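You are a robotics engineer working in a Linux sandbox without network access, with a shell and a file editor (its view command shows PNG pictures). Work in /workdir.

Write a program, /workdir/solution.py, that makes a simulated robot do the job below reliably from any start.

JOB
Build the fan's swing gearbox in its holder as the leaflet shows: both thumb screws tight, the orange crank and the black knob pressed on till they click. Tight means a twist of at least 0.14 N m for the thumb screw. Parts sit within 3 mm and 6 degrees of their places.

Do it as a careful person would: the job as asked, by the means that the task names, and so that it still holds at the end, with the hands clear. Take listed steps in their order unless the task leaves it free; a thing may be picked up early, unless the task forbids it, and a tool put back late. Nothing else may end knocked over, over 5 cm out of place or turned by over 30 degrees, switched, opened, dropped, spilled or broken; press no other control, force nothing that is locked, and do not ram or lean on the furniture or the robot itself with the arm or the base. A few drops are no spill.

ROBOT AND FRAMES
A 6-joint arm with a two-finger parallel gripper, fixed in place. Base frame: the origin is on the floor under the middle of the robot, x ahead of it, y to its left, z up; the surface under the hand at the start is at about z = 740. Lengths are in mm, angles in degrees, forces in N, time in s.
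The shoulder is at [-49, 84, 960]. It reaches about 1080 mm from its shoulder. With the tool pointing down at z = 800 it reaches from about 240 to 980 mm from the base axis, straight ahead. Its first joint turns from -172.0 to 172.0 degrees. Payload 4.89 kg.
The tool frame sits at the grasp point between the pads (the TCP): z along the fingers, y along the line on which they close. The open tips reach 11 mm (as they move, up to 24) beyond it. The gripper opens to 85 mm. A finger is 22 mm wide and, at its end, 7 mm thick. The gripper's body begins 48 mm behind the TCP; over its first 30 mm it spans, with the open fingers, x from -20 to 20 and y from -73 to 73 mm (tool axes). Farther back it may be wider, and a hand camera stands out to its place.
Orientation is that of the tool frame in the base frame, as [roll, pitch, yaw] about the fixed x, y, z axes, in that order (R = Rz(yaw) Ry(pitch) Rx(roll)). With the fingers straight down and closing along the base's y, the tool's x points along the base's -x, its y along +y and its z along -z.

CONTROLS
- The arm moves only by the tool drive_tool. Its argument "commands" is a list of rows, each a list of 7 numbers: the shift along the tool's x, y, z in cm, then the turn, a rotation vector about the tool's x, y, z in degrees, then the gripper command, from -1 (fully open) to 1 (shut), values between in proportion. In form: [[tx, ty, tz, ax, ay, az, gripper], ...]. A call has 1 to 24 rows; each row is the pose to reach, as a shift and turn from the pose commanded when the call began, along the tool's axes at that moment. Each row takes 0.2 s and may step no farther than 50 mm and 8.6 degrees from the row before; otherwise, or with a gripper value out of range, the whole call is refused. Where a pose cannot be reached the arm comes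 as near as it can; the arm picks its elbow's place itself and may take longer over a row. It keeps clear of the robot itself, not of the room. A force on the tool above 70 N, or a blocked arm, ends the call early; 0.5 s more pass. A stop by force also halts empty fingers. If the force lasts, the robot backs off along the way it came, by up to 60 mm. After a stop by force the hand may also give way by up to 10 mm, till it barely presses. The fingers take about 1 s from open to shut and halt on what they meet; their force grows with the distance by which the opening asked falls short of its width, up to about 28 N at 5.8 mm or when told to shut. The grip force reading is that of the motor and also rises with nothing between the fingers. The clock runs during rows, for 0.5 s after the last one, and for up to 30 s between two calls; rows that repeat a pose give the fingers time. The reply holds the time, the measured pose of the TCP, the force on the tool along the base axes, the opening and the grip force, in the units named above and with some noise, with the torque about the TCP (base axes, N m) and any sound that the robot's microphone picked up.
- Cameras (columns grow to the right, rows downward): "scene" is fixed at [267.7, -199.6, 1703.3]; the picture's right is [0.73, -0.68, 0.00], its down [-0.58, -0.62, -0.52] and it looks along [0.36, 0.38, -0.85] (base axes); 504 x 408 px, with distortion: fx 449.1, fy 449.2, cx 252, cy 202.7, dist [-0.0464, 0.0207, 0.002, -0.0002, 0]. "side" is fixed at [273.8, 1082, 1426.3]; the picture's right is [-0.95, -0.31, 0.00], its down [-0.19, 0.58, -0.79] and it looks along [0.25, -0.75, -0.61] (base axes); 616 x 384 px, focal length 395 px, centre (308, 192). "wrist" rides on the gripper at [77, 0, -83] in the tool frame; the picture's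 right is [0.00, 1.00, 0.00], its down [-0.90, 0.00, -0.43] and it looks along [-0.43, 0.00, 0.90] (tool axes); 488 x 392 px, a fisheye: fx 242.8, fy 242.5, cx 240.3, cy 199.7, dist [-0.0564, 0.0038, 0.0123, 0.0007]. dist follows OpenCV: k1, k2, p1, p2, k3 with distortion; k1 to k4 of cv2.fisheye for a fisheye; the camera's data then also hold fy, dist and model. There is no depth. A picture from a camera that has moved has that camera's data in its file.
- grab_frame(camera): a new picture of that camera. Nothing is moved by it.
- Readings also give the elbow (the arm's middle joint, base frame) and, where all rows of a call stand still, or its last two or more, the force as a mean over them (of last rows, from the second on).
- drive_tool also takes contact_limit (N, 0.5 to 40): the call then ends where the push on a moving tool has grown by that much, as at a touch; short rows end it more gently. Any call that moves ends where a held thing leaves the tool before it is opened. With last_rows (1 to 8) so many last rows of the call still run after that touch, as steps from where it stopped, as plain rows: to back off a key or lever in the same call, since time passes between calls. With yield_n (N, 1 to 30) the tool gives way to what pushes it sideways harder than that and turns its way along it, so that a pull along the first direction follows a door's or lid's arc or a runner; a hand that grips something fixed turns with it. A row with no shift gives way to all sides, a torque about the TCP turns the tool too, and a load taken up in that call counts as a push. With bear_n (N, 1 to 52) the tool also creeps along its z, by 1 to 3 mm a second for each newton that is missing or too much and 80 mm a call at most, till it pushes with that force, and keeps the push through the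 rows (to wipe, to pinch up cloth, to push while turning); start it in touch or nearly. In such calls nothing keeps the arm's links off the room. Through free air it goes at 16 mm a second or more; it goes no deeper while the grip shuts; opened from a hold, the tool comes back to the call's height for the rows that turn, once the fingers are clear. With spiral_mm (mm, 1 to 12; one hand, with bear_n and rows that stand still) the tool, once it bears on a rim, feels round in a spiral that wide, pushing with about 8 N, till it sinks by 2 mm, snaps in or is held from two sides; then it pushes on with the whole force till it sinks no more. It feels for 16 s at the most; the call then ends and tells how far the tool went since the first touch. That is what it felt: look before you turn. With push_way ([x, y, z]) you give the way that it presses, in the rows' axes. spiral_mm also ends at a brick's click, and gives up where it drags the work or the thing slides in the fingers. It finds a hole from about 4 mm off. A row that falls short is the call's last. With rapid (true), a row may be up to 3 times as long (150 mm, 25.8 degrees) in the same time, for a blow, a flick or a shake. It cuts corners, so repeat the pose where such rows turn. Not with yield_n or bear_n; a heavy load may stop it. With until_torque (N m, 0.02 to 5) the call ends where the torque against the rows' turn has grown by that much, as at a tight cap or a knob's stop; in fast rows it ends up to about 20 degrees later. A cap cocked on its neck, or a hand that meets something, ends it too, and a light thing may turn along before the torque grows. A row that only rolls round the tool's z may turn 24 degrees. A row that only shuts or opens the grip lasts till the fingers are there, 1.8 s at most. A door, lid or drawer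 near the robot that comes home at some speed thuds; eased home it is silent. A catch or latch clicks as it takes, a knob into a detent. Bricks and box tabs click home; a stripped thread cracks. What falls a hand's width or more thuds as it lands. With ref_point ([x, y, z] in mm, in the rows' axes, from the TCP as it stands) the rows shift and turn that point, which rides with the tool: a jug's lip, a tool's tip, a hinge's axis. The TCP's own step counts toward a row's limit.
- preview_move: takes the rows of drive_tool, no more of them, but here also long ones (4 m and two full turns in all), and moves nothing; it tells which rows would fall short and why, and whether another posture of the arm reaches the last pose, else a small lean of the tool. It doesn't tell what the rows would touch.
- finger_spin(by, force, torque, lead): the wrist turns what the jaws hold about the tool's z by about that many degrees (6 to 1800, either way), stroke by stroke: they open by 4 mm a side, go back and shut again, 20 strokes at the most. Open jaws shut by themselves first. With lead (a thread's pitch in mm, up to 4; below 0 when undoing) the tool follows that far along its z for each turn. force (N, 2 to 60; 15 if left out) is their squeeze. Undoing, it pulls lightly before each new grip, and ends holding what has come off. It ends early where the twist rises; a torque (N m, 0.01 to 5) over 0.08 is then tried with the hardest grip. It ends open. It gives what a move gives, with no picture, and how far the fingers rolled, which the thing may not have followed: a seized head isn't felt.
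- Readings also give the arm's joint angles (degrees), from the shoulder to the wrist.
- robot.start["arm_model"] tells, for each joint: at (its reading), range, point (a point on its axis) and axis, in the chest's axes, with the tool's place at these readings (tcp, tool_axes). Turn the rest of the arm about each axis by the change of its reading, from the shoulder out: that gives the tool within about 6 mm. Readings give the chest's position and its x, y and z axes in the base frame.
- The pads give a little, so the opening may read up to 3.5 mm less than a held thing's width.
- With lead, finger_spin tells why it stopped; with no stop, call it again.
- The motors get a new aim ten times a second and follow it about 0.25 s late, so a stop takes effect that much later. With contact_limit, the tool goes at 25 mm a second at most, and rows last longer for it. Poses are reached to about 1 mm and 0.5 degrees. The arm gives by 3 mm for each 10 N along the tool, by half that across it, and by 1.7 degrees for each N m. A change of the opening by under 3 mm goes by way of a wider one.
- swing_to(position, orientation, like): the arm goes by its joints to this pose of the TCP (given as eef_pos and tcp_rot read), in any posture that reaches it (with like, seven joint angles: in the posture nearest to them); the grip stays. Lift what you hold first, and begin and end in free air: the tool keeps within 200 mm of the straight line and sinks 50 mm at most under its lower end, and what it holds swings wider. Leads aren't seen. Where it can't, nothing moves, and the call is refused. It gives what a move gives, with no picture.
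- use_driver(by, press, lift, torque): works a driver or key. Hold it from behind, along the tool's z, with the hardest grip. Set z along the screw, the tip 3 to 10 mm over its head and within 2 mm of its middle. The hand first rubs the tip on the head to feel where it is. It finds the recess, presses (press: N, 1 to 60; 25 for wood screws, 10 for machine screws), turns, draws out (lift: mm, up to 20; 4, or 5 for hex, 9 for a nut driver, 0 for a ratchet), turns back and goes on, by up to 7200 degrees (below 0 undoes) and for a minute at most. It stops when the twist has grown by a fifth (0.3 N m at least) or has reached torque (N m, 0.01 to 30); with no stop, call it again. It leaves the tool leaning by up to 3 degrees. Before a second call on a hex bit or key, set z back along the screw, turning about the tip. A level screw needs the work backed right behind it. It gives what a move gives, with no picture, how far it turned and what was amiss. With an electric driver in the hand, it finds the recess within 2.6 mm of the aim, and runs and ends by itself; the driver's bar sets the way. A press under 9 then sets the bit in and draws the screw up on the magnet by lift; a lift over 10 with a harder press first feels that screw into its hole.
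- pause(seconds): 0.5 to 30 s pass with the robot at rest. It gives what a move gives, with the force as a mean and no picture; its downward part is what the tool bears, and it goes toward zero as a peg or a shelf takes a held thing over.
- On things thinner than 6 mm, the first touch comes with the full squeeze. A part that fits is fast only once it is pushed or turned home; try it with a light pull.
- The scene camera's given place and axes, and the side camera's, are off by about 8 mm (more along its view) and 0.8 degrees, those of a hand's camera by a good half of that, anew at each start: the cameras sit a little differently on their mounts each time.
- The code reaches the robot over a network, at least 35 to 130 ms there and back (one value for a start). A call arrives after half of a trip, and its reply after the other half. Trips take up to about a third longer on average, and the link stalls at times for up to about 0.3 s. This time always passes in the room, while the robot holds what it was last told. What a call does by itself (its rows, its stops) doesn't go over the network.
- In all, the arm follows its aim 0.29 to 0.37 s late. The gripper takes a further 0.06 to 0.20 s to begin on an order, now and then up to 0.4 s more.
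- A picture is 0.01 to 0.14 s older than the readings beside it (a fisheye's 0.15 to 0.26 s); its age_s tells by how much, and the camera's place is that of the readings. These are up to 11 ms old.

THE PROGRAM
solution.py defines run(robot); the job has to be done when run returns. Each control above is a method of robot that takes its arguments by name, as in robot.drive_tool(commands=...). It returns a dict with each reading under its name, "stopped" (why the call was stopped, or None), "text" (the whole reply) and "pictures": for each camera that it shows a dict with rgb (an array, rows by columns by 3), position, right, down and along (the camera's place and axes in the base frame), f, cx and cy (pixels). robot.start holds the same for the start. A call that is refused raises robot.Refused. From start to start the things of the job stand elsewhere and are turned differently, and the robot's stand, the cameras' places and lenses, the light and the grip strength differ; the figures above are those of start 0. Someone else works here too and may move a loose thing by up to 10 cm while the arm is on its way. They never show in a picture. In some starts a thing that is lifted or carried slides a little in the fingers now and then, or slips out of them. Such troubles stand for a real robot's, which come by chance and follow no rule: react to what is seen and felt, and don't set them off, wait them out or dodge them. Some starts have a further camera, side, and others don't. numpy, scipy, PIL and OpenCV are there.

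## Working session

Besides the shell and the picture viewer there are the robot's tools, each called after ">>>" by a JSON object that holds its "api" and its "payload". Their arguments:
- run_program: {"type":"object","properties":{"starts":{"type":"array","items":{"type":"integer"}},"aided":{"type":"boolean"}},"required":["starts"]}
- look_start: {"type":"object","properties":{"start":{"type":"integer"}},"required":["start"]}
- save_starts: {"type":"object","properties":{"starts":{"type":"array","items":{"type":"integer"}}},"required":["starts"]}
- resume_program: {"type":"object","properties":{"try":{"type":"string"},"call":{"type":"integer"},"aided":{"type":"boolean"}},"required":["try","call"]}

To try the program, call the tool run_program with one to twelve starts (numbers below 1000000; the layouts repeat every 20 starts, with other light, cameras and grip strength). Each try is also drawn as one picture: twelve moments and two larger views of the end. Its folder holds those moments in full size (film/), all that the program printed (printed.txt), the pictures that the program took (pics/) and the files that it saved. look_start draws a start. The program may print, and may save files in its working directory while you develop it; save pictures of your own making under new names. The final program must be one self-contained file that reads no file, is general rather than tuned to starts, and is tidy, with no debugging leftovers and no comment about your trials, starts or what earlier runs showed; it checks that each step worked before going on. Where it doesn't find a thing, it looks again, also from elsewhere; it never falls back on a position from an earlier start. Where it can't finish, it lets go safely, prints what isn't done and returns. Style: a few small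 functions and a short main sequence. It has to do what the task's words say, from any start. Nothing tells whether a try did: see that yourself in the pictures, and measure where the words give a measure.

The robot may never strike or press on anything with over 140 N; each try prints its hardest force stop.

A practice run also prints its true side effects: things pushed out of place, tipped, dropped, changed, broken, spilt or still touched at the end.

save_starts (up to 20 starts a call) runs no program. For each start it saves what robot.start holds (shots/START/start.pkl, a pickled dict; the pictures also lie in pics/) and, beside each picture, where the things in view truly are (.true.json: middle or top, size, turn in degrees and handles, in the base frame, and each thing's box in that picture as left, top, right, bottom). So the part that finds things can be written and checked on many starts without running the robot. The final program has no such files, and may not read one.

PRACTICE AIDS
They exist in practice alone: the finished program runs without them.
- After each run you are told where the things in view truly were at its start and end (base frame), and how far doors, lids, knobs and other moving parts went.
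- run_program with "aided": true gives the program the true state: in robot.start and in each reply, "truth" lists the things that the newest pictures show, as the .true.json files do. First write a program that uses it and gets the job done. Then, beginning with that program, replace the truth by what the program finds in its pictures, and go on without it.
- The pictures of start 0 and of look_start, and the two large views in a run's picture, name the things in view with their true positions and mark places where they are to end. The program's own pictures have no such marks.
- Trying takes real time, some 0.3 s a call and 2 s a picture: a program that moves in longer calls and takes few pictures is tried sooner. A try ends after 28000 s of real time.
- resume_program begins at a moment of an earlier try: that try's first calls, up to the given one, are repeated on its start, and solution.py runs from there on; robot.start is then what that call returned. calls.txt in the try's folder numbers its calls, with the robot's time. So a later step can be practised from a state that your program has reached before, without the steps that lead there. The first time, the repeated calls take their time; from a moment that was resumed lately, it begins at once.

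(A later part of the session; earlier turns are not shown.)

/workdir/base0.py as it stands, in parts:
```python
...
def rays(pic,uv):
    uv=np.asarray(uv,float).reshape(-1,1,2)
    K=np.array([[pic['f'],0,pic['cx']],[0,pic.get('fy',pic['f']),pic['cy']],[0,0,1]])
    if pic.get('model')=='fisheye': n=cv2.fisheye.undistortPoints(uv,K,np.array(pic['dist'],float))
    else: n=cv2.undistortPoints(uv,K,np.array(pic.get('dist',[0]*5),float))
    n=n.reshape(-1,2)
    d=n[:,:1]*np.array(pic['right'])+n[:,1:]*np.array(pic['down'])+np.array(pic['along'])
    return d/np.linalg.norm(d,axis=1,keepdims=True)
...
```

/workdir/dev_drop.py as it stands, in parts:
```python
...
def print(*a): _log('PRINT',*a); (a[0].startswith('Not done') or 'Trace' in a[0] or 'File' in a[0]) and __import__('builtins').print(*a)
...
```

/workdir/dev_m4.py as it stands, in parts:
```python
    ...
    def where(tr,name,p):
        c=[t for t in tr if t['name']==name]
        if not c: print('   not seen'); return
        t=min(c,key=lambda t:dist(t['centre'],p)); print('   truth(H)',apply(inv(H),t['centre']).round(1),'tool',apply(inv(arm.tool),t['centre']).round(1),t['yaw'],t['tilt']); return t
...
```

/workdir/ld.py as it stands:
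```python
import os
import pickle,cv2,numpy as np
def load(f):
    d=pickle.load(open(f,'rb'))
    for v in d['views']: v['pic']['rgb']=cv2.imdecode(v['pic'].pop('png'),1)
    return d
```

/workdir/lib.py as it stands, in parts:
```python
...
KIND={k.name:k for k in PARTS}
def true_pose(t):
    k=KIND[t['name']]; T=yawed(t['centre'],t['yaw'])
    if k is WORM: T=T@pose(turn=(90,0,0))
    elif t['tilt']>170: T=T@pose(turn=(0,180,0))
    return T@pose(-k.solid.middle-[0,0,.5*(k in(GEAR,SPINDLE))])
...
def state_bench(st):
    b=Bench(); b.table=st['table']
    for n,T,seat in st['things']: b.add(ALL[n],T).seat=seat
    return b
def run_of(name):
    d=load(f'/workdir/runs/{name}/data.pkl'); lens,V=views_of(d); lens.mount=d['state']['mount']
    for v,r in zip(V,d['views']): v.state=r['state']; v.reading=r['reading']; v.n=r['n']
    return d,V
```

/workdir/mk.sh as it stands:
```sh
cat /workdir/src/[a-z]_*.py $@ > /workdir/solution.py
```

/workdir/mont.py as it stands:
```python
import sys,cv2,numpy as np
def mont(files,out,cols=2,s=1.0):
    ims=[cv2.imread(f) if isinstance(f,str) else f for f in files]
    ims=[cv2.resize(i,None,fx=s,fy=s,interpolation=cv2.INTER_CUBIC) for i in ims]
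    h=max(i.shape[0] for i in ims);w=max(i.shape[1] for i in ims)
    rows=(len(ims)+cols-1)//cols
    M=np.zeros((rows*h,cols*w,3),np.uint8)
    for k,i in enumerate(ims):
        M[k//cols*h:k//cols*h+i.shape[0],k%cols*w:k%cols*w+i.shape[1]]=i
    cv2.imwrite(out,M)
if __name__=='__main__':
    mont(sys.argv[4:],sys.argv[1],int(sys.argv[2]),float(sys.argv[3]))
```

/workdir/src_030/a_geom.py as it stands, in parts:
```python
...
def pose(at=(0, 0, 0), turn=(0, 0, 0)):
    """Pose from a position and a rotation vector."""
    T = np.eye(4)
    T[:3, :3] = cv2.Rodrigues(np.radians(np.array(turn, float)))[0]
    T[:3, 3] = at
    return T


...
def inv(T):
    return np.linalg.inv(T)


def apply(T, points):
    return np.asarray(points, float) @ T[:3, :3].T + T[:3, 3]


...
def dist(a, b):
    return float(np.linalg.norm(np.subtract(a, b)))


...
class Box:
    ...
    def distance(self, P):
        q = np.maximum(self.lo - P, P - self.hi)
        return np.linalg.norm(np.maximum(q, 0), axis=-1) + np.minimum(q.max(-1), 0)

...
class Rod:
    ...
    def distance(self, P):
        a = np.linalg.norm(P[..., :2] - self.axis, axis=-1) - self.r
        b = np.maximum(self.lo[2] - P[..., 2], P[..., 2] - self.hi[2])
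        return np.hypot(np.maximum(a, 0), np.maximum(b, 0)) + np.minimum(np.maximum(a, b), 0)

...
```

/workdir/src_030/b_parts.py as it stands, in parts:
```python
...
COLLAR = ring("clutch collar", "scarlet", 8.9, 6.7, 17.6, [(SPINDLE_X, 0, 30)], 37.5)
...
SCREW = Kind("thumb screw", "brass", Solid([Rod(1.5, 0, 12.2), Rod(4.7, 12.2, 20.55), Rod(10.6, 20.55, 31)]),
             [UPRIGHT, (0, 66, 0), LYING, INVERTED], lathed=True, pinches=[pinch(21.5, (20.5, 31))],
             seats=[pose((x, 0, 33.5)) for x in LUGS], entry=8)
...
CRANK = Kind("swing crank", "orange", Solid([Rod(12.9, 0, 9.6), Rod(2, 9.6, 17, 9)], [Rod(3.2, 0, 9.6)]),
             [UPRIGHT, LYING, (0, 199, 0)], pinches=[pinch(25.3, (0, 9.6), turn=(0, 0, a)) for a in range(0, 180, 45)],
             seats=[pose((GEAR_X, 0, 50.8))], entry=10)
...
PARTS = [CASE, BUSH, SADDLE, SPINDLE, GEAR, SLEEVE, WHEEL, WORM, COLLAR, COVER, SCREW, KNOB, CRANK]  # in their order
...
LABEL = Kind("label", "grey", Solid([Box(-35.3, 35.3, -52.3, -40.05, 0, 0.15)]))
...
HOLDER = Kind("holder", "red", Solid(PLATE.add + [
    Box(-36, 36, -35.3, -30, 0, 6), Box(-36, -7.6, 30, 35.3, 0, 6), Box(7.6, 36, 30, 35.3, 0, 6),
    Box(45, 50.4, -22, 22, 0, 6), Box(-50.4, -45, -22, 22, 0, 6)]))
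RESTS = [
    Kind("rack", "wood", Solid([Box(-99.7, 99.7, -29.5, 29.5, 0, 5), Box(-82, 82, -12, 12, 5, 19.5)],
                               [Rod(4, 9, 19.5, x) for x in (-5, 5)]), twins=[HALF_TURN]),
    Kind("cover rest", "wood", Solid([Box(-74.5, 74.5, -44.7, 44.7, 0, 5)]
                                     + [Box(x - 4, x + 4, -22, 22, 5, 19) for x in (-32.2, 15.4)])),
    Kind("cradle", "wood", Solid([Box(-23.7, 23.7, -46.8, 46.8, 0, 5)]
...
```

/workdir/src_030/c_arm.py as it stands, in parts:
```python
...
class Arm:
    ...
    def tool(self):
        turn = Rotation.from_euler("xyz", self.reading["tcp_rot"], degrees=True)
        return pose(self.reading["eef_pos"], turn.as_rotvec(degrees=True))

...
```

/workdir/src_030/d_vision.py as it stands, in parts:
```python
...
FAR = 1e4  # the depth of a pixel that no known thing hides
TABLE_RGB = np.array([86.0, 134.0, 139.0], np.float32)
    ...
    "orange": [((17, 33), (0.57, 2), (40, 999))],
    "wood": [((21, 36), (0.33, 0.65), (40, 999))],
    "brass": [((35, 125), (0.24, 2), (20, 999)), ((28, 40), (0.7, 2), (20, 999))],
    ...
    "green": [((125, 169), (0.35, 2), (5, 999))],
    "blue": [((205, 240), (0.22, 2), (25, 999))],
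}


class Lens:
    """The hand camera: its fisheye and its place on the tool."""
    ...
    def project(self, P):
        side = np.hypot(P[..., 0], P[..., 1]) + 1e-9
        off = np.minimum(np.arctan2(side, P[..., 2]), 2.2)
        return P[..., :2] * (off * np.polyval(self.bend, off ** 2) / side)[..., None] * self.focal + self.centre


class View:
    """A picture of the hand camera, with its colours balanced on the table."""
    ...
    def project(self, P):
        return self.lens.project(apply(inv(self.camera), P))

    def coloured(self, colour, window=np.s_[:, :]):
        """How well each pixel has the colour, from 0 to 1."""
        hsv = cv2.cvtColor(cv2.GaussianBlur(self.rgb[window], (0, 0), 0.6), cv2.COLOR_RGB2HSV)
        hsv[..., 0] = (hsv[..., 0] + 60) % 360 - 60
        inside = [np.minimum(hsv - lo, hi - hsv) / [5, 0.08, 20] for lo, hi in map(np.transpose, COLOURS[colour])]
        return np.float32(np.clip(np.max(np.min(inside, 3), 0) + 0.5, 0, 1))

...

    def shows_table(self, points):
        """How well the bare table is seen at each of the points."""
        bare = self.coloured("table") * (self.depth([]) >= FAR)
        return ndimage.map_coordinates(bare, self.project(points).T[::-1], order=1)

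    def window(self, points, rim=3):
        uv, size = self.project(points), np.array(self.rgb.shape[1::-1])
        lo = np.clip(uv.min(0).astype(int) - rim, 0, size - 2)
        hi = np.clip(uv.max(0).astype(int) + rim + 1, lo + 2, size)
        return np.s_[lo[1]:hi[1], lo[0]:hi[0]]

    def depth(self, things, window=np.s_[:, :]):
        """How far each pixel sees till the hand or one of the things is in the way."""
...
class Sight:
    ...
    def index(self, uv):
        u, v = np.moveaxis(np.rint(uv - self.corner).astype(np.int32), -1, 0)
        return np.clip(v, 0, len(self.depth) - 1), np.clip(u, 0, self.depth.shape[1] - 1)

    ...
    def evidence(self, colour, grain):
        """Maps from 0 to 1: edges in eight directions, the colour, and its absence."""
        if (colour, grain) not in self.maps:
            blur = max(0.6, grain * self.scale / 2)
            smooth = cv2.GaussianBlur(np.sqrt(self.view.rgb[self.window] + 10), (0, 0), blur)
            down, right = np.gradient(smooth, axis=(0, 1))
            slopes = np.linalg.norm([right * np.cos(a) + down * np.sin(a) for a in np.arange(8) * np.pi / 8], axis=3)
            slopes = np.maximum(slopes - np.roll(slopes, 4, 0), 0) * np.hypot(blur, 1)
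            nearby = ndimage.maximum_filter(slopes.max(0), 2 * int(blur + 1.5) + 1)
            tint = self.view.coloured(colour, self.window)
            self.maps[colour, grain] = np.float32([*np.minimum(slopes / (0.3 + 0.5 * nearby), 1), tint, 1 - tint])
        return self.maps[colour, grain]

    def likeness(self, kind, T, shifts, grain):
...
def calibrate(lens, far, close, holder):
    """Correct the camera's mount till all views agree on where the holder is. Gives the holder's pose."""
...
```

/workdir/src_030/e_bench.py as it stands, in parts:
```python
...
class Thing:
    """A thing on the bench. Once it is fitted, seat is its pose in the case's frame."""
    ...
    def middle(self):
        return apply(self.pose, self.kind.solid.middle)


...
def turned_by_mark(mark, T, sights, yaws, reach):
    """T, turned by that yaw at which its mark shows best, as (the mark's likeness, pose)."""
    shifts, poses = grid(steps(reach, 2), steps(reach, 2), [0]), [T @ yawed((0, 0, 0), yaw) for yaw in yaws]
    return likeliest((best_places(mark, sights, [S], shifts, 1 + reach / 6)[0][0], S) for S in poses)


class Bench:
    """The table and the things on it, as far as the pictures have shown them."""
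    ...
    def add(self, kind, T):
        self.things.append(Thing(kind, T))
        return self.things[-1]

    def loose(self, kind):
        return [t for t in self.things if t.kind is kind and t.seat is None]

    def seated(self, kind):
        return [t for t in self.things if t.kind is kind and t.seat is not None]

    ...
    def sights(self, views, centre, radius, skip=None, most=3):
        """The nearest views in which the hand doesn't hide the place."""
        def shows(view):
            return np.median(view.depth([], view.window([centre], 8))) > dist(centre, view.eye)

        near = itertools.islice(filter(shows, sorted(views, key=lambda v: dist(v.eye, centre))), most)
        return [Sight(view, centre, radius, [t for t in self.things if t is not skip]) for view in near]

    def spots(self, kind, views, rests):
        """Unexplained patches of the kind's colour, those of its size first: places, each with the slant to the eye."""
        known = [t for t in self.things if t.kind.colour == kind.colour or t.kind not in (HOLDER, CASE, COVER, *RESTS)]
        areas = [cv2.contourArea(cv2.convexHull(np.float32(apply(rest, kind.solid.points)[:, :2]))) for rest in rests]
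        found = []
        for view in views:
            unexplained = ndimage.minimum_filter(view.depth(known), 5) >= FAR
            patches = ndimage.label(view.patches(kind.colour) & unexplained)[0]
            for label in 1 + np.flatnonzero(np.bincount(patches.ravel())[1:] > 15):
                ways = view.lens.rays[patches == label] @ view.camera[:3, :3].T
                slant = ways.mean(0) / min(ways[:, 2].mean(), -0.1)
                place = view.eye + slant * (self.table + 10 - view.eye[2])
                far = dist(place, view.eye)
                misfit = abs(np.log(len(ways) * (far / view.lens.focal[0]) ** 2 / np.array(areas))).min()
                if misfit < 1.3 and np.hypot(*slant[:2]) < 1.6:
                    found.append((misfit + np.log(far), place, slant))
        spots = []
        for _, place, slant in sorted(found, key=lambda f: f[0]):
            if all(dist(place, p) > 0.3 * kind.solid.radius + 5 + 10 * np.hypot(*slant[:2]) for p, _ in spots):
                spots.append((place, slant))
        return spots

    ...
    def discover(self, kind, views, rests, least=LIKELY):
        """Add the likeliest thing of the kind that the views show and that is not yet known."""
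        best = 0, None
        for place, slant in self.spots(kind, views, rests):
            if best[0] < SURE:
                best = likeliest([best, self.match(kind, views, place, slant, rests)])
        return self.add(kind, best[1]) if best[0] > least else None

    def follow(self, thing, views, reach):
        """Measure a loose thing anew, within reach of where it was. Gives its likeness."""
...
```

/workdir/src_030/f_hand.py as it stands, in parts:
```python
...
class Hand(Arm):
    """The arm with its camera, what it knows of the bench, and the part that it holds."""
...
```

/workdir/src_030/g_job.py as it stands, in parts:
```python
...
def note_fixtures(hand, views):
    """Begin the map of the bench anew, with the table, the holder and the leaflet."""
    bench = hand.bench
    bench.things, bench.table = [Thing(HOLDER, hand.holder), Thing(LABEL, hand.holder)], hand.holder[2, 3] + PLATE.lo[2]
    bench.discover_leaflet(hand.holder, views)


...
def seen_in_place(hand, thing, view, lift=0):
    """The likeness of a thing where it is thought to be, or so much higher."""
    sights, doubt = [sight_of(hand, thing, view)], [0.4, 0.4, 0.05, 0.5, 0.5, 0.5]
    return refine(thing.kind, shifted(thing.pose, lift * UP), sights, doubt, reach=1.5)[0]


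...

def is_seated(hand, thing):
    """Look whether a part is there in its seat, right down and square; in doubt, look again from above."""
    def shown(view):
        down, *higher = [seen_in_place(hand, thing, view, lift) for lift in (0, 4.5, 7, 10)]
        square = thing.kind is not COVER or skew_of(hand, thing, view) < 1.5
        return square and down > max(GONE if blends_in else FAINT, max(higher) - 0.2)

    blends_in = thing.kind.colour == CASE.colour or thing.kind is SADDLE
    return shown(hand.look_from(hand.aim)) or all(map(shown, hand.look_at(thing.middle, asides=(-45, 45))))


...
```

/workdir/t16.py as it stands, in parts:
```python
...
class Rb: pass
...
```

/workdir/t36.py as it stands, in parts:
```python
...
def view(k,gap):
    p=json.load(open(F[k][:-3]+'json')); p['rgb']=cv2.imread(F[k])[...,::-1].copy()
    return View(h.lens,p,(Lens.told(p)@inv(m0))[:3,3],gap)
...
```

```bash
cd /workdir && cat > t37.py <<'EOF'
# colour coverage of every kind in the start pictures, over many lights
from t16 import *
import json,collections
R=collections.defaultdict(list); E=[]
for s in list(range(20))+[237]+list(range(1000,1100)):
    r=Rb(); r.start=pickle.load(open(f'shots/{s}/start.pkl','rb')); h=Hand(r)
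    v=View(h.lens,r.start['pictures']['wrist'],h.tool[:3,3],85.)
    g=np.median((v.rgb/np.maximum(v.raw,1)).reshape(-1,3)[v.raw.reshape(-1,3).min(1)>5],0); E.append((round(float(TABLE_RGB[1]/g[1])),s))
    TT=json.load(open(f'shots/{s}/pics/000_wrist.true.json'))['things']; free=ndimage.minimum_filter(v.depth([]),9)>=FAR
    for t in TT:
        if t['name'] not in KIND: continue
        k=KIND[t['name']]; T=true_pose(t); d=np.array(t['centre'])-v.eye
        if np.hypot(*d[:2])>-1.1*d[2]: continue
        uv=v.project(apply(T,k.solid.points))
        if uv.min()<8 or uv[:,0].max()>480 or uv[:,1].max()>384: continue
        w=v.window(apply(T,k.solid.points),7)
        if not free[w].all(): continue
        sil=(v.depth([Thing(k,T)],w)<FAR).sum()
        im=cv2.resize(v.raw[w][...,::-1],(90,90),interpolation=cv2.INTER_CUBIC)
        R[k.name].append((round(float((v.coloured(k.colour,w)>.5).sum()/sil),2),s,E[-1][0],im))
E.sort(); print('table raw G: lowest',E[:6],'highest',E[-10:])
ims=[]
for n,L in R.items():
    L.sort(key=lambda x:x[0]); print(f'{n:15s} n{len(L)} med {L[len(L)//2][0]}',[x[:3] for x in L[:5]]); ims+=([x[3] for x in L[:5]]+[0*L[0][3]]*5)[:5]
mont(ims,'v/a.png',10)
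EOF
python t37.py
```

```text
table raw G: lowest [(92, 1006), (108, 1034), (112, 1005), (119, 1099), (120, 1043), (121, 16)] highest [(176, 1040), (176, 1085), (177, 1091), (177, 1098), (179, 1011), (180, 1092), (183, 1003), (186, 1063), (193, 1086), (238, 237)]
gear case       n28 med 0.75 [(0.64, 1035, 155), (0.64, 1067, 156), (0.65, 1064, 135), (0.66, 7, 149), (0.66, 1044, 166)]
brass bush      n99 med 0.72 [(0.04, 1096, 146), (0.41, 1047, 143), (0.42, 1091, 177), (0.46, 1086, 193), (0.5, 6, 153)]
worm saddle     n88 med 1.02 [(0.6, 11, 138), (0.65, 4, 176), (0.68, 1006, 92), (0.7, 1071, 150), (0.75, 1091, 177)]
clutch spindle  n39 med 0.95 [(0.66, 1007, 141), (0.75, 1074, 149), (0.76, 1013, 130), (0.77, 15, 154), (0.79, 1020, 131)]
worm wheel      n59 med 0.99 [(0.57, 8, 162), (0.78, 1026, 131), (0.83, 1075, 153), (0.86, 1066, 136), (0.86, 1096, 146)]
gear sleeve     n70 med 1.12 [(0.7, 1044, 166), (0.83, 1091, 177), (0.87, 1012, 169), (0.88, 1082, 138), (0.89, 1060, 160)]
gearbox cover   n21 med 0.98 [(0.88, 8, 162), (0.89, 1075, 153), (0.93, 1015, 155), (0.94, 1098, 177), (0.95, 1008, 170)]
thumb screw     n113 med 0.93 [(0.05, 1060, 160), (0.19, 1040, 176), (0.27, 1020, 131), (0.66, 1059, 152), (0.69, 1045, 127)]
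swing crank     n70 med 0.69 [(0.05, 1, 165), (0.05, 1002, 172), (0.06, 1091, 177), (0.1, 1086, 193), (0.18, 1066, 136)]
worm shaft      n8 med 2.2 [(1.38, 1046, 134), (1.74, 16, 121), (2.09, 2, 135), (2.17, 14, 152), (2.2, 1022, 154)]
pull knob       n57 med 0.69 [(0.39, 1060, 160), (0.49, 1077, 162), (0.52, 1091, 177), (0.55, 6, 153), (0.55, 17, 151)]
large gear      n59 med 1.13 [(0.75, 15, 154), (0.82, 1075, 153), (1.01, 1053, 148), (1.03, 7, 149), (1.03, 237, 238)]
clutch collar   n54 med 0.52 [(0.02, 237, 238), (0.12, 1091, 177), (0.14, 1007, 141), (0.16, 1067, 156), (0.17, 1042, 149)]
```

View /workdir/v/a.png

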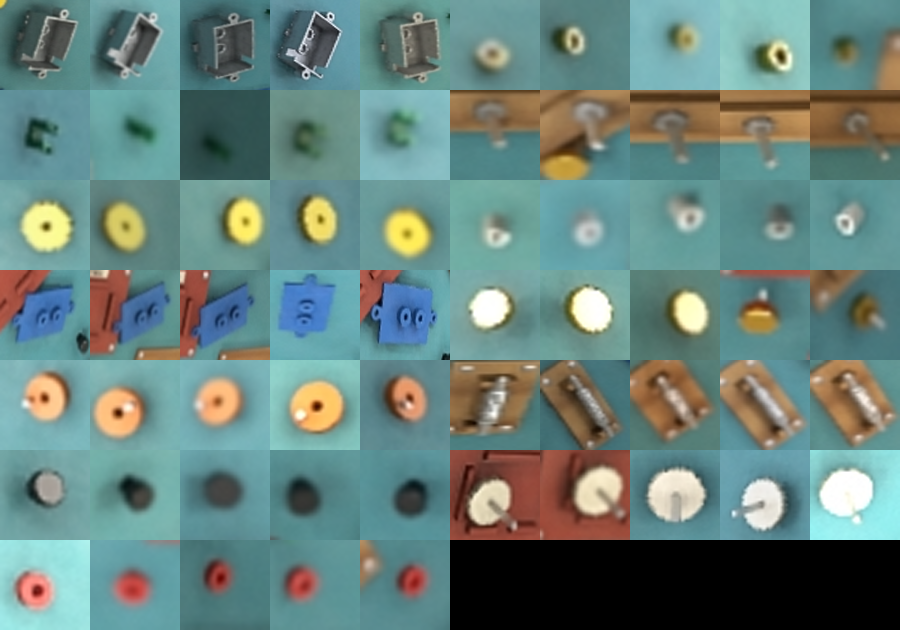

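```bash
cd /workdir && cat > t38.py <<'EOF'
from t16 import *
import json,collections
R=collections.defaultdict(list); Q=[]
for s in list(range(20))+[237]+list(range(1000,1100)):
    r=Rb(); r.start=pickle.load(open(f'shots/{s}/start.pkl','rb')); h=Hand(r)
    v=View(h.lens,r.start['pictures']['wrist'],h.tool[:3,3],85.)
    tab=ndimage.binary_erosion(v.coloured('table')>.5,iterations=6); raw=v.raw.astype(np.float32)
    med=np.median(raw[tab],0); noise=(v.rgb-cv2.GaussianBlur(v.rgb,(0,0),2))[tab].std()
    g=v.rgb[...,1]; g1=np.hypot(*np.gradient(cv2.GaussianBlur(g,(0,0),.5))); g2=np.hypot(*np.gradient(cv2.GaussianBlur(g,(0,0),3))); inner=ndimage.binary_erosion(v.lens.rays[...,2]>.55,iterations=3)
    sharp=np.percentile(g1[inner],99.5)/np.percentile(g2[inner],99.5)
    Q.append((s,med[1],med[0]/med[1],med[2]/med[1],noise,sharp))
    TT=json.load(open(f'shots/{s}/pics/000_wrist.true.json'))['things']; free=ndimage.minimum_filter(v.depth([]),9)>=FAR
    for t in TT:
        if t['name'] not in ('swing crank','clutch collar','thumb screw'): continue
        k=KIND[t['name']]; T=true_pose(t); d=np.array(t['centre'])-v.eye
        if np.hypot(*d[:2])>-1.1*d[2]: continue
        uv=v.project(apply(T,k.solid.points))
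        if uv.min()<8 or uv[:,0].max()>480 or uv[:,1].max()>384: continue
        w=v.window(apply(T,k.solid.points),4)
        if not free[w].all(): continue
        hsv=cv2.cvtColor(cv2.GaussianBlur(v.rgb[w],(0,0),.6),cv2.COLOR_RGB2HSV); hsv[...,0]=(hsv[...,0]+60)%360-60
        m=ndimage.binary_erosion((hsv[...,0]<80)&(hsv[...,1]>.15),iterations=1)
        if m.sum()>10: R[k.name].append(np.median(hsv[m],0))
for n,L in R.items(): print(n,len(L)); print(np.percentile(L,[0,3,10,50,90,97,100],axis=0).T)
Q=np.array(Q)
for i,n in enumerate(['level','r/g','b/g','noise','sharp'],1):
    o=Q[np.argsort(Q[:,i])]; f=lambda a:[(int(q[0]),round(q[i],2)) for q in a.tolist()]; print(n,f(o[:4]),'med',o[60,i].round(2),f(o[-4:]))
EOF
python t38.py; ls runs | sed 's/_start.*//' | uniq -c | tr '\n' ' '; ls runs/*/data.pkl | sed 's/runs.//; s/_start.*//' | uniq -c | tr '\n' ' '
```

```text
thumb screw 117
[[ 21.88  31.14  38.26  42.18  44.52  50.58  58.38]
 [  0.27   0.46   0.54   0.62   0.67   0.69   0.71]
 [ 93.66 111.59 127.86 151.27 195.41 221.29 240.93]]
swing crank 71
[[ 21.75  22.66  23.75  25.74  28.7   29.78  37.12]
 [  0.44   0.48   0.55   0.7    0.76   0.77   0.78]
 [154.44 164.   169.94 189.48 208.3  214.08 228.76]]
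clutch collar 58
[[  0.78   0.91   1.25   1.83   2.31   2.45   2.84]
 [  0.44   0.55   0.58   0.62   0.65   0.67   0.69]
 [120.65 129.95 136.73 152.37 164.78 169.59 172.02]]
level [(1006, 94.0), (1034, 109.0), (1005, 114.0), (1099, 119.0)] med 149.0 [(1003, 184.0), (1063, 187.0), (1086, 195.0), (237, 240.0)]
r/g [(1055, 0.56), (1003, 0.58), (1090, 0.59), (5, 0.59)] med 0.64 [(1070, 0.68), (1036, 0.69), (1071, 0.69), (2, 0.7)]
b/g [(1036, 0.93), (1020, 0.93), (1044, 0.94), (1071, 0.94)] med 1.01 [(1094, 1.08), (1062, 1.08), (1005, 1.11), (1055, 1.11)]
noise [(1063, 0.7), (1085, 0.76), (1011, 0.77), (1037, 0.77)] med 0.9 [(1034, 1.14), (1006, 1.19), (1032, 1.4), (1038, 1.67)]
sharp [(1088, 2.07), (1024, 2.15), (1089, 2.2), (1096, 2.3)] med 2.8 [(7, 3.54), (1060, 3.57), (1032, 3.59), (1065, 3.63)]
      1 002       1 003       1 004       1 005       6 006       1 007       1 008       1 009       6 010       2 011       1 012       1 013      12 014       2 015       6 016       1 017       6 018       6 019      10 020       4 021       6 022       6 023       8 024      10 025       4 027      10 028      10 029      10 030       4 006       1 007       1 008       1 009       6 010       1 012       1 013      12 014       2 015       6 016       1 017       6 018       6 019      10 020       4 021       6 022       6 023       8 024       4 027 
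```

```bash
cd /workdir && cat ed.py && PYTHONPATH=. python - <<'EOF'
import re
def sub(f,a,b):
    s=open(f).read(); assert s.count(a)==1,(f,a,s.count(a)); open(f,'w').write(s.replace(a,b))
f='src/d_vision.py'
sub(f,'''    "wood": [((21, 36)''','''    "peach": [((16, 35), (0.36, 2), (40, 999))],
    "wood": [((21, 36)''')
sub(f,'''    "blue": [((205, 240), (0.22, 2), (25, 999))],
}
''','''    "blue": [((205, 240), (0.22, 2), (25, 999))],
}
# In strong light these colours pale and look like the holder or like wood; against the bare table that counts too.
PALER = {"scarlet": "red", "orange": "peach"}
''')
sub(f,'''    def shows_table(self, points):''','''    def unexplained(self, colour, things):
        """The pixels of a colour that none of the things accounts for."""
        return self.patches(colour) & (ndimage.minimum_filter(self.depth(things), 5) >= FAR)

    def shows_table(self, points):''')
sub(f,'''            tint = self.view.coloured(colour, self.window)
''','''            tint = self.view.coloured(colour, self.window)
            if colour in PALER:
                tint = np.where(self.depth < FAR, tint, self.view.coloured(PALER[colour], self.window))
''')
f='src/e_bench.py'
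sub(f,'''            unexplained = ndimage.minimum_filter(view.depth(known), 5) >= FAR
            patches = ndimage.label(view.patches(kind.colour) & unexplained)[0]
''','''            pixels = view.unexplained(kind.colour, known)
            if kind.colour in PALER:
                pixels |= view.unexplained(PALER[kind.colour], self.things)
            patches = ndimage.label(pixels)[0]
''')
EOF
cat > t39.py <<'EOF'
from t36 import *
V=[view(k,85) for k in range(4,20)]
v=view(3,85); ho=Bench().discover(HOLDER,[v],HOLDER.rests); H=turned_by_mark(LABEL, ho.pose, h.bench.sights([v], ho.middle, 120), (0, 180), 6)[1]
h.holder=calibrate(h.lens,V[:-6],V[-6:],H); wide=V[2:-6]; note_fixtures(h,wide); b=h.bench
for kind in RESTS + sorted(PARTS, key=lambda k: -np.prod(k.solid.hi - k.solid.lo)):
    for _ in kind.seats or [None]: b.discover(kind, wide, kind.rests[:1])
for kind in PARTS:
    for _ in kind.seats[len(b.loose(kind)):]: b.discover(kind, wide, kind.rests)
print([(t.kind.name,t.middle.round().tolist()) for t in b.things if t.kind in (COLLAR,CRANK,SCREW)],len(b.things))
if not b.loose(COLLAR): b.add(COLLAR,pose((477,-10,740)))
print('close',b.follow(b.loose(COLLAR)[0],[view(130,30),view(131,30)],5))
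EOF
SRC=src_030 python t39.py & python t39.py; wait
```

```text
def sub(f,a,b,n=1):
    f=f if '.' in f else __import__('glob').glob(f'/workdir/src/{f}_*.py')[0]
    s=open(f).read(); assert s.count(a)>=1,(f,a); s=s.replace(a,b) if n==0 else s.replace(a,b,n); open(f,'w').write(s)
def between(f,a,b,new):
    f=f if '.' in f else __import__('glob').glob(f'/workdir/src/{f}_*.py')[0]
    s=open(f).read(); i=s.index(a); j=s.index(b,i) if b else len(s); open(f,'w').write(s[:i]+new+s[j:])
[('thumb screw', [868.0, -94.0, 757.0]), ('thumb screw', [855.0, 124.0, 757.0]), ('swing crank', [640.0, 174.0, 750.0])] 21
close 0.5723107455896645
[('thumb screw', [868.0, -94.0, 757.0]), ('thumb screw', [855.0, 124.0, 757.0]), ('swing crank', [640.0, 174.0, 750.0]), ('clutch collar', [478.0, -11.0, 744.0])] 22
close 0.9362298517909561
```

```bash
cd /workdir && cat > t40.py <<'EOF'
# survey + close looks at collar and crank, offline
from lib import *
import sys,types
def go(name):
    d,V=run_of(name); S=[v for v in V if v.tag==('survey',)]; wide=S[-14:-6]; st=V[len(S)].state
    h=types.SimpleNamespace(bench=Bench(),holder=st['holder']); b=h.bench; note_fixtures(h,wide)
    for kind in RESTS + sorted(PARTS, key=lambda k: -np.prod(k.solid.hi - k.solid.lo)):
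        for _ in kind.seats or [None]: b.discover(kind, wide, kind.rests[:1])
    for kind in PARTS:
        for _ in kind.seats[len(b.loose(kind)):]: b.discover(kind, wide, kind.rests)
    TR=[u for v in wide for u in v.truth]; o=f'{name[:3]}/{name[9:]}'
    for k in PARTS:
        if len(b.loose(k))<len(k.seats): o+=f' MISSING {k.name}'
        for t in b.loose(k):
            u=min([u for u in TR if u['name']==k.name],key=lambda u:dist(u['centre'],t.middle)); e=dist(u['centre'],t.middle)
            if e>4: o+=f' {k.name}:{e:.0f}'
    for k in (COLLAR,CRANK):
        x=b.discover(k,wide,k.leanings)
        if x: o+=f' GHOST {k.name} {apply(inv(h.holder),x.middle).round()}'
    for k in (COLLAR,CRANK):
        W=[w for w in V if w.tag[:2]==(k.name,'locate')][-2:]
        if W:
            b=state_bench(W[-1].state); o+=' %.2f'%b.follow(b.loose(k)[0],W,5) if b.loose(k) else ''
    View.patches.cache_clear()
    return o
import multiprocessing as mp
for o in mp.Pool(2,maxtasksperchild=1).imap(go,[f[5:] for a in sys.argv[1:] for f in sorted(glob.glob(f'runs/{a}*'))],1): print(o,end='; ',flush=True)
EOF
time python t40.py 020 021 022 023 024
```

```text
020/140 0.90 0.97; 020/36 0.87 0.98; 020/37 0.89 0.95; 020/38 0.89 0.94; 
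Still running in the background as job /tmp/bash_jobs.1000/9ec63682f4c4 (pid 10507).
```

```bash
cd /workdir && cat /tmp/bash_jobs.1000/9ec63682f4c4/stdout; echo; top -bn1 | head -12; free -m
```

```text
020/140 0.90 0.97; 020/36 0.87 0.98; 020/37 0.89 0.95; 020/38 0.89 0.94; 
top - 00:35:43 up 11:46,  0 users,  load average: 2.43, 2.42, 2.21
Tasks: 85 total, 3 running, 82 sleep, 0 d-sleep, 0 stopped, 0 zombie
%Cpu(s):100.0 us,  0.0 sy,  0.0 ni,  0.0 id,  0.0 wa,  0.0 hi,  0.0 si,  0.0 st 
MiB Mem :   3984.8 total,   2599.1 free,   1320.2 used,    320.6 buff/cache     
MiB Swap:      0.0 total,      0.0 free,      0.0 used.   2664.6 avail Mem 

  PID USER      PR  NI    VIRT    RES    SHR S  %CPU  %MEM     TIME+ COMMAND
10528 agent     20   0 1039440 513400  23980 R 102.8  12.6   2:37.12 python3.13
10532 agent     20   0 1074992 556432  23980 R  93.0  13.6   2:15.45 python3.13
  483 root      20   0   21560  13328   3980 S   4.9   0.3   3:08.85 python3.13
    1 root      10 -10   66380  14060  10148 S   0.0   0.3   3:43.08 process_a+
    2 root      20   0       0      0      0 S   0.0   0.0   0:00.01 kthreadd
               total        used        free      shared  buff/cache   available
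Mem:            3984        1320        2599          13         320        2664
Swap:              0           0           0
```

```bash
cd /workdir && kill -- -$(cat /tmp/bash_jobs.1000/9ec63682f4c4/pid); cat > t41.py <<'EOF'
from lib import *
import sys,types
name=sys.argv[1]
d,V=run_of(name); S=[v for v in V if v.tag==('survey',)]; wide=S[-14:-6]; st=V[len(S)].state
h=types.SimpleNamespace(bench=Bench(),holder=st['holder']); b=h.bench; t=time.process_time(); note_fixtures(h,wide); o=[]
for kind in RESTS + sorted(PARTS, key=lambda k: -np.prod(k.solid.hi - k.solid.lo)):
    for _ in kind.seats or [None]: b.discover(kind, wide, kind.rests[:1])
    o.append(f'{kind.name} {time.process_time()-t:.1f}'); t=time.process_time()
print(o)
for k in (COLLAR,CRANK):
    sp=b.spots(k,wide,k.leanings); print(k.name,len(sp),[(apply(inv(h.holder),p)[:2].round().tolist(),min(b.things,key=lambda t:t.kind.solid.distance(apply(inv(t.pose),p))).kind.name) for p,_ in sp])
EOF
SRC=src_030 python t41.py 020_start36 > /tmp/a.txt & python t41.py 020_start36; wait; cat /tmp/a.txt
```

```text
['rack 9.2', 'cover rest 2.6', 'cradle 2.1', 'gear case 18.1', 'large gear 1.7', 'gearbox cover 11.5', 'clutch spindle 2.2', 'thumb screw 3.5', 'swing crank 6.7', 'pull knob 2.0', 'worm wheel 1.7', 'worm shaft 3.2', 'worm saddle 5.3', 'gear sleeve 1.7', 'clutch collar 3.8', 'brass bush 2.9']
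clutch collar 7 [([11.0, -33.0], 'holder'), ([-14.0, -3.0], 'holder'), ([-47.0, -5.0], 'holder'), ([18.0, 32.0], 'holder'), ([-54.0, 39.0], 'holder'), ([46.0, -11.0], 'holder'), ([47.0, 15.0], 'holder')]
swing crank 5 [([188.0, 80.0], 'rack'), ([145.0, 89.0], 'rack'), ([248.0, 80.0], 'rack'), ([-231.0, 100.0], 'cover rest'), ([-181.0, 101.0], 'cover rest')]
['rack 9.2', 'cover rest 2.6', 'cradle 2.1', 'gear case 17.8', 'large gear 1.7', 'gearbox cover 11.2', 'clutch spindle 2.3', 'thumb screw 3.5', 'swing crank 5.1', 'pull knob 1.9', 'worm wheel 1.8', 'worm shaft 3.0', 'worm saddle 5.1', 'gear sleeve 1.9', 'clutch collar 2.1', 'brass bush 2.5']
clutch collar 7 [([11.0, -33.0], 'holder'), ([-14.0, -3.0], 'holder'), ([-47.0, -5.0], 'holder'), ([18.0, 32.0], 'holder'), ([-54.0, 39.0], 'holder'), ([46.0, -11.0], 'holder'), ([47.0, 15.0], 'holder')]
swing crank 5 [([188.0, 80.0], 'rack'), ([145.0, 89.0], 'rack'), ([248.0, 80.0], 'rack'), ([-231.0, 100.0], 'cover rest'), ([-181.0, 101.0], 'cover rest')]
```

```bash
cd /workdir && cat > t40.py <<'EOF'
# collar and crank, found anew offline
from lib import *
import sys,types
def go(name):
    d,V=run_of(name); S=[v for v in V if v.tag==('survey',)]; wide=S[-14:-6]; st=V[len(S)].state
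    b=state_bench(st); TR=[u for v in wide for u in v.truth]; o=f'{name[9:]}'
    order=sorted(PARTS, key=lambda k: -np.prod(k.solid.hi - k.solid.lo)); full=list(b.things)
    for k in (CRANK,COLLAR):
        b.things=[t for t in full if t.kind not in order[order.index(k):]]
        t=b.discover(k,wide,k.rests[:1]) or b.discover(k,wide,k.rests)
        if not t: o+=f' MISSING {k.name}'; continue
        e=min(dist(u['centre'],t.middle) for u in TR if u['name']==k.name)
        if e>4: o+=f' {k.name}:{e:.0f}'
    for k in (COLLAR,CRANK):
        W=[w for w in V if w.tag[:2]==(k.name,'locate')][-2:]
        if W:
            b=state_bench(W[-1].state); o+=' %.2f'%b.follow(b.loose(k)[0],W,5) if b.loose(k) else ''
    for w in V:
        if w.tag[:2]==('clutch collar','is_seated'):
            h=types.SimpleNamespace(bench=state_bench(w.state)); o+=' s%.2f'%seen_in_place(h,h.bench.seated(COLLAR)[0],w,0)
    return o
import multiprocessing as mp
for o in mp.Pool(2,maxtasksperchild=1).imap(go,[f[5:] for a in sys.argv[1:] for f in sorted(glob.glob(f'runs/{a}*'))],1): print(o,end='; ',flush=True)
EOF
time python t40.py 020 021 022 023 024 027
```

```text
140 0.90 0.97 s0.60; 36 0.87 0.98 s0.62; 37 0.89 0.95 s0.58; 38 0.89 0.94 s0.61; 41 0.91 1.01 s0.60; 43 0.90 0.96 s0.60; 45 0.90 0.99 s0.60; 47 0.89 0.93 s0.54; 48 0.92 1.02 s0.62; 49 0.88 0.96 s0.57; 50 0.84 0.97 s0.61; 51 0.93 1.02 s0.64; 52; 53 0.88 0.47 s0.62; 54; 55; 56; 57 0.84 0.53 s0.59; 58 0.89 0.98 s0.59; 59 0.87 s0.57; 61 0.86 s0.64; 62 0.90 s0.54; 63 swing crank:5 clutch collar:6; 64 0.84 0.99 s0.58; 66 0.88 0.99 s0.61; 74 0.88 0.99 s0.61; 63 0.88 0.96 s0.59; 65 0.89 0.92 s0.59; 67 0.90 1.00 s0.59; 68 0.92 0.99 s0.63; 69 0.88 1.01 s0.58; 70 0.75 0.94 s0.58; 71 0.84 1.02 s0.51; 82 0.87 0.88 s0.60; 205 0.92 0.95 s0.61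; 45 0.89 0.95 s0.62; 68 0.90 0.99 s0.62; 71 0.89 1.03 s0.62; 
real	4m24.595s
user	7m56.548s
sys	0m36.555s
```

```bash
cd /workdir && SRC=src_030 python t40.py 021_start53 022_start57 023_start63 024_start70; cat > t42.py <<'EOF'
from lib import *
ims=[]
for name in ('021_start53','022_start57'):
    d,V=run_of(name); W=[w for w in V if w.tag[:2]==('swing crank','locate')][-2:]; b=state_bench(W[-1].state); t=b.loose(CRANK)[0]
    print(t.middle,[u['centre'] for u in W[-1].truth if u['name']=='swing crank'])
EOF
echo; python t42.py
```

```text
53 0.85 0.43 s0.62; 57 0.85 0.49 s0.59; 63 swing crank:6 clutch collar:6; 70 0.75 0.91 s0.58; 
[660.38 180.16 745.52] [[660.0, 182.0, 749.0]]
[707.84  96.55 745.91] [[707.0, 95.0, 749.0]]
```

```bash
cd /workdir && sh mk.sh && python -m pyflakes solution.py 2>&1 | head; python -c "import solution" && cp solution.py sol_031.py && cp -r src src_031 && diff sol_030.py solution.py; awk 'length>120' solution.py | wc -l
```

```text
python3.13: No module named pyflakes
453a454
>     "peach": [((16, 35), (0.36, 2), (40, 999))],
459a461,462
> # In strong light these colours pale and look like the holder or like wood; against the bare table that counts too.
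> PALER = {"scarlet": "red", "orange": "peach"}
525a529,532
>     def unexplained(self, colour, things):
>         """The pixels of a colour that none of the things accounts for."""
>         return self.patches(colour) & (ndimage.minimum_filter(self.depth(things), 5) >= FAR)
> 
605a613,614
>             if colour in PALER:
>                 tint = np.where(self.depth < FAR, tint, self.view.coloured(PALER[colour], self.window))
773,774c782,785
<             unexplained = ndimage.minimum_filter(view.depth(known), 5) >= FAR
<             patches = ndimage.label(view.patches(kind.colour) & unexplained)[0]
---
>             pixels = view.unexplained(kind.colour, known)
>             if kind.colour in PALER:
>                 pixels |= view.unexplained(PALER[kind.colour], self.things)
>             patches = ndimage.label(pixels)[0]
0
```

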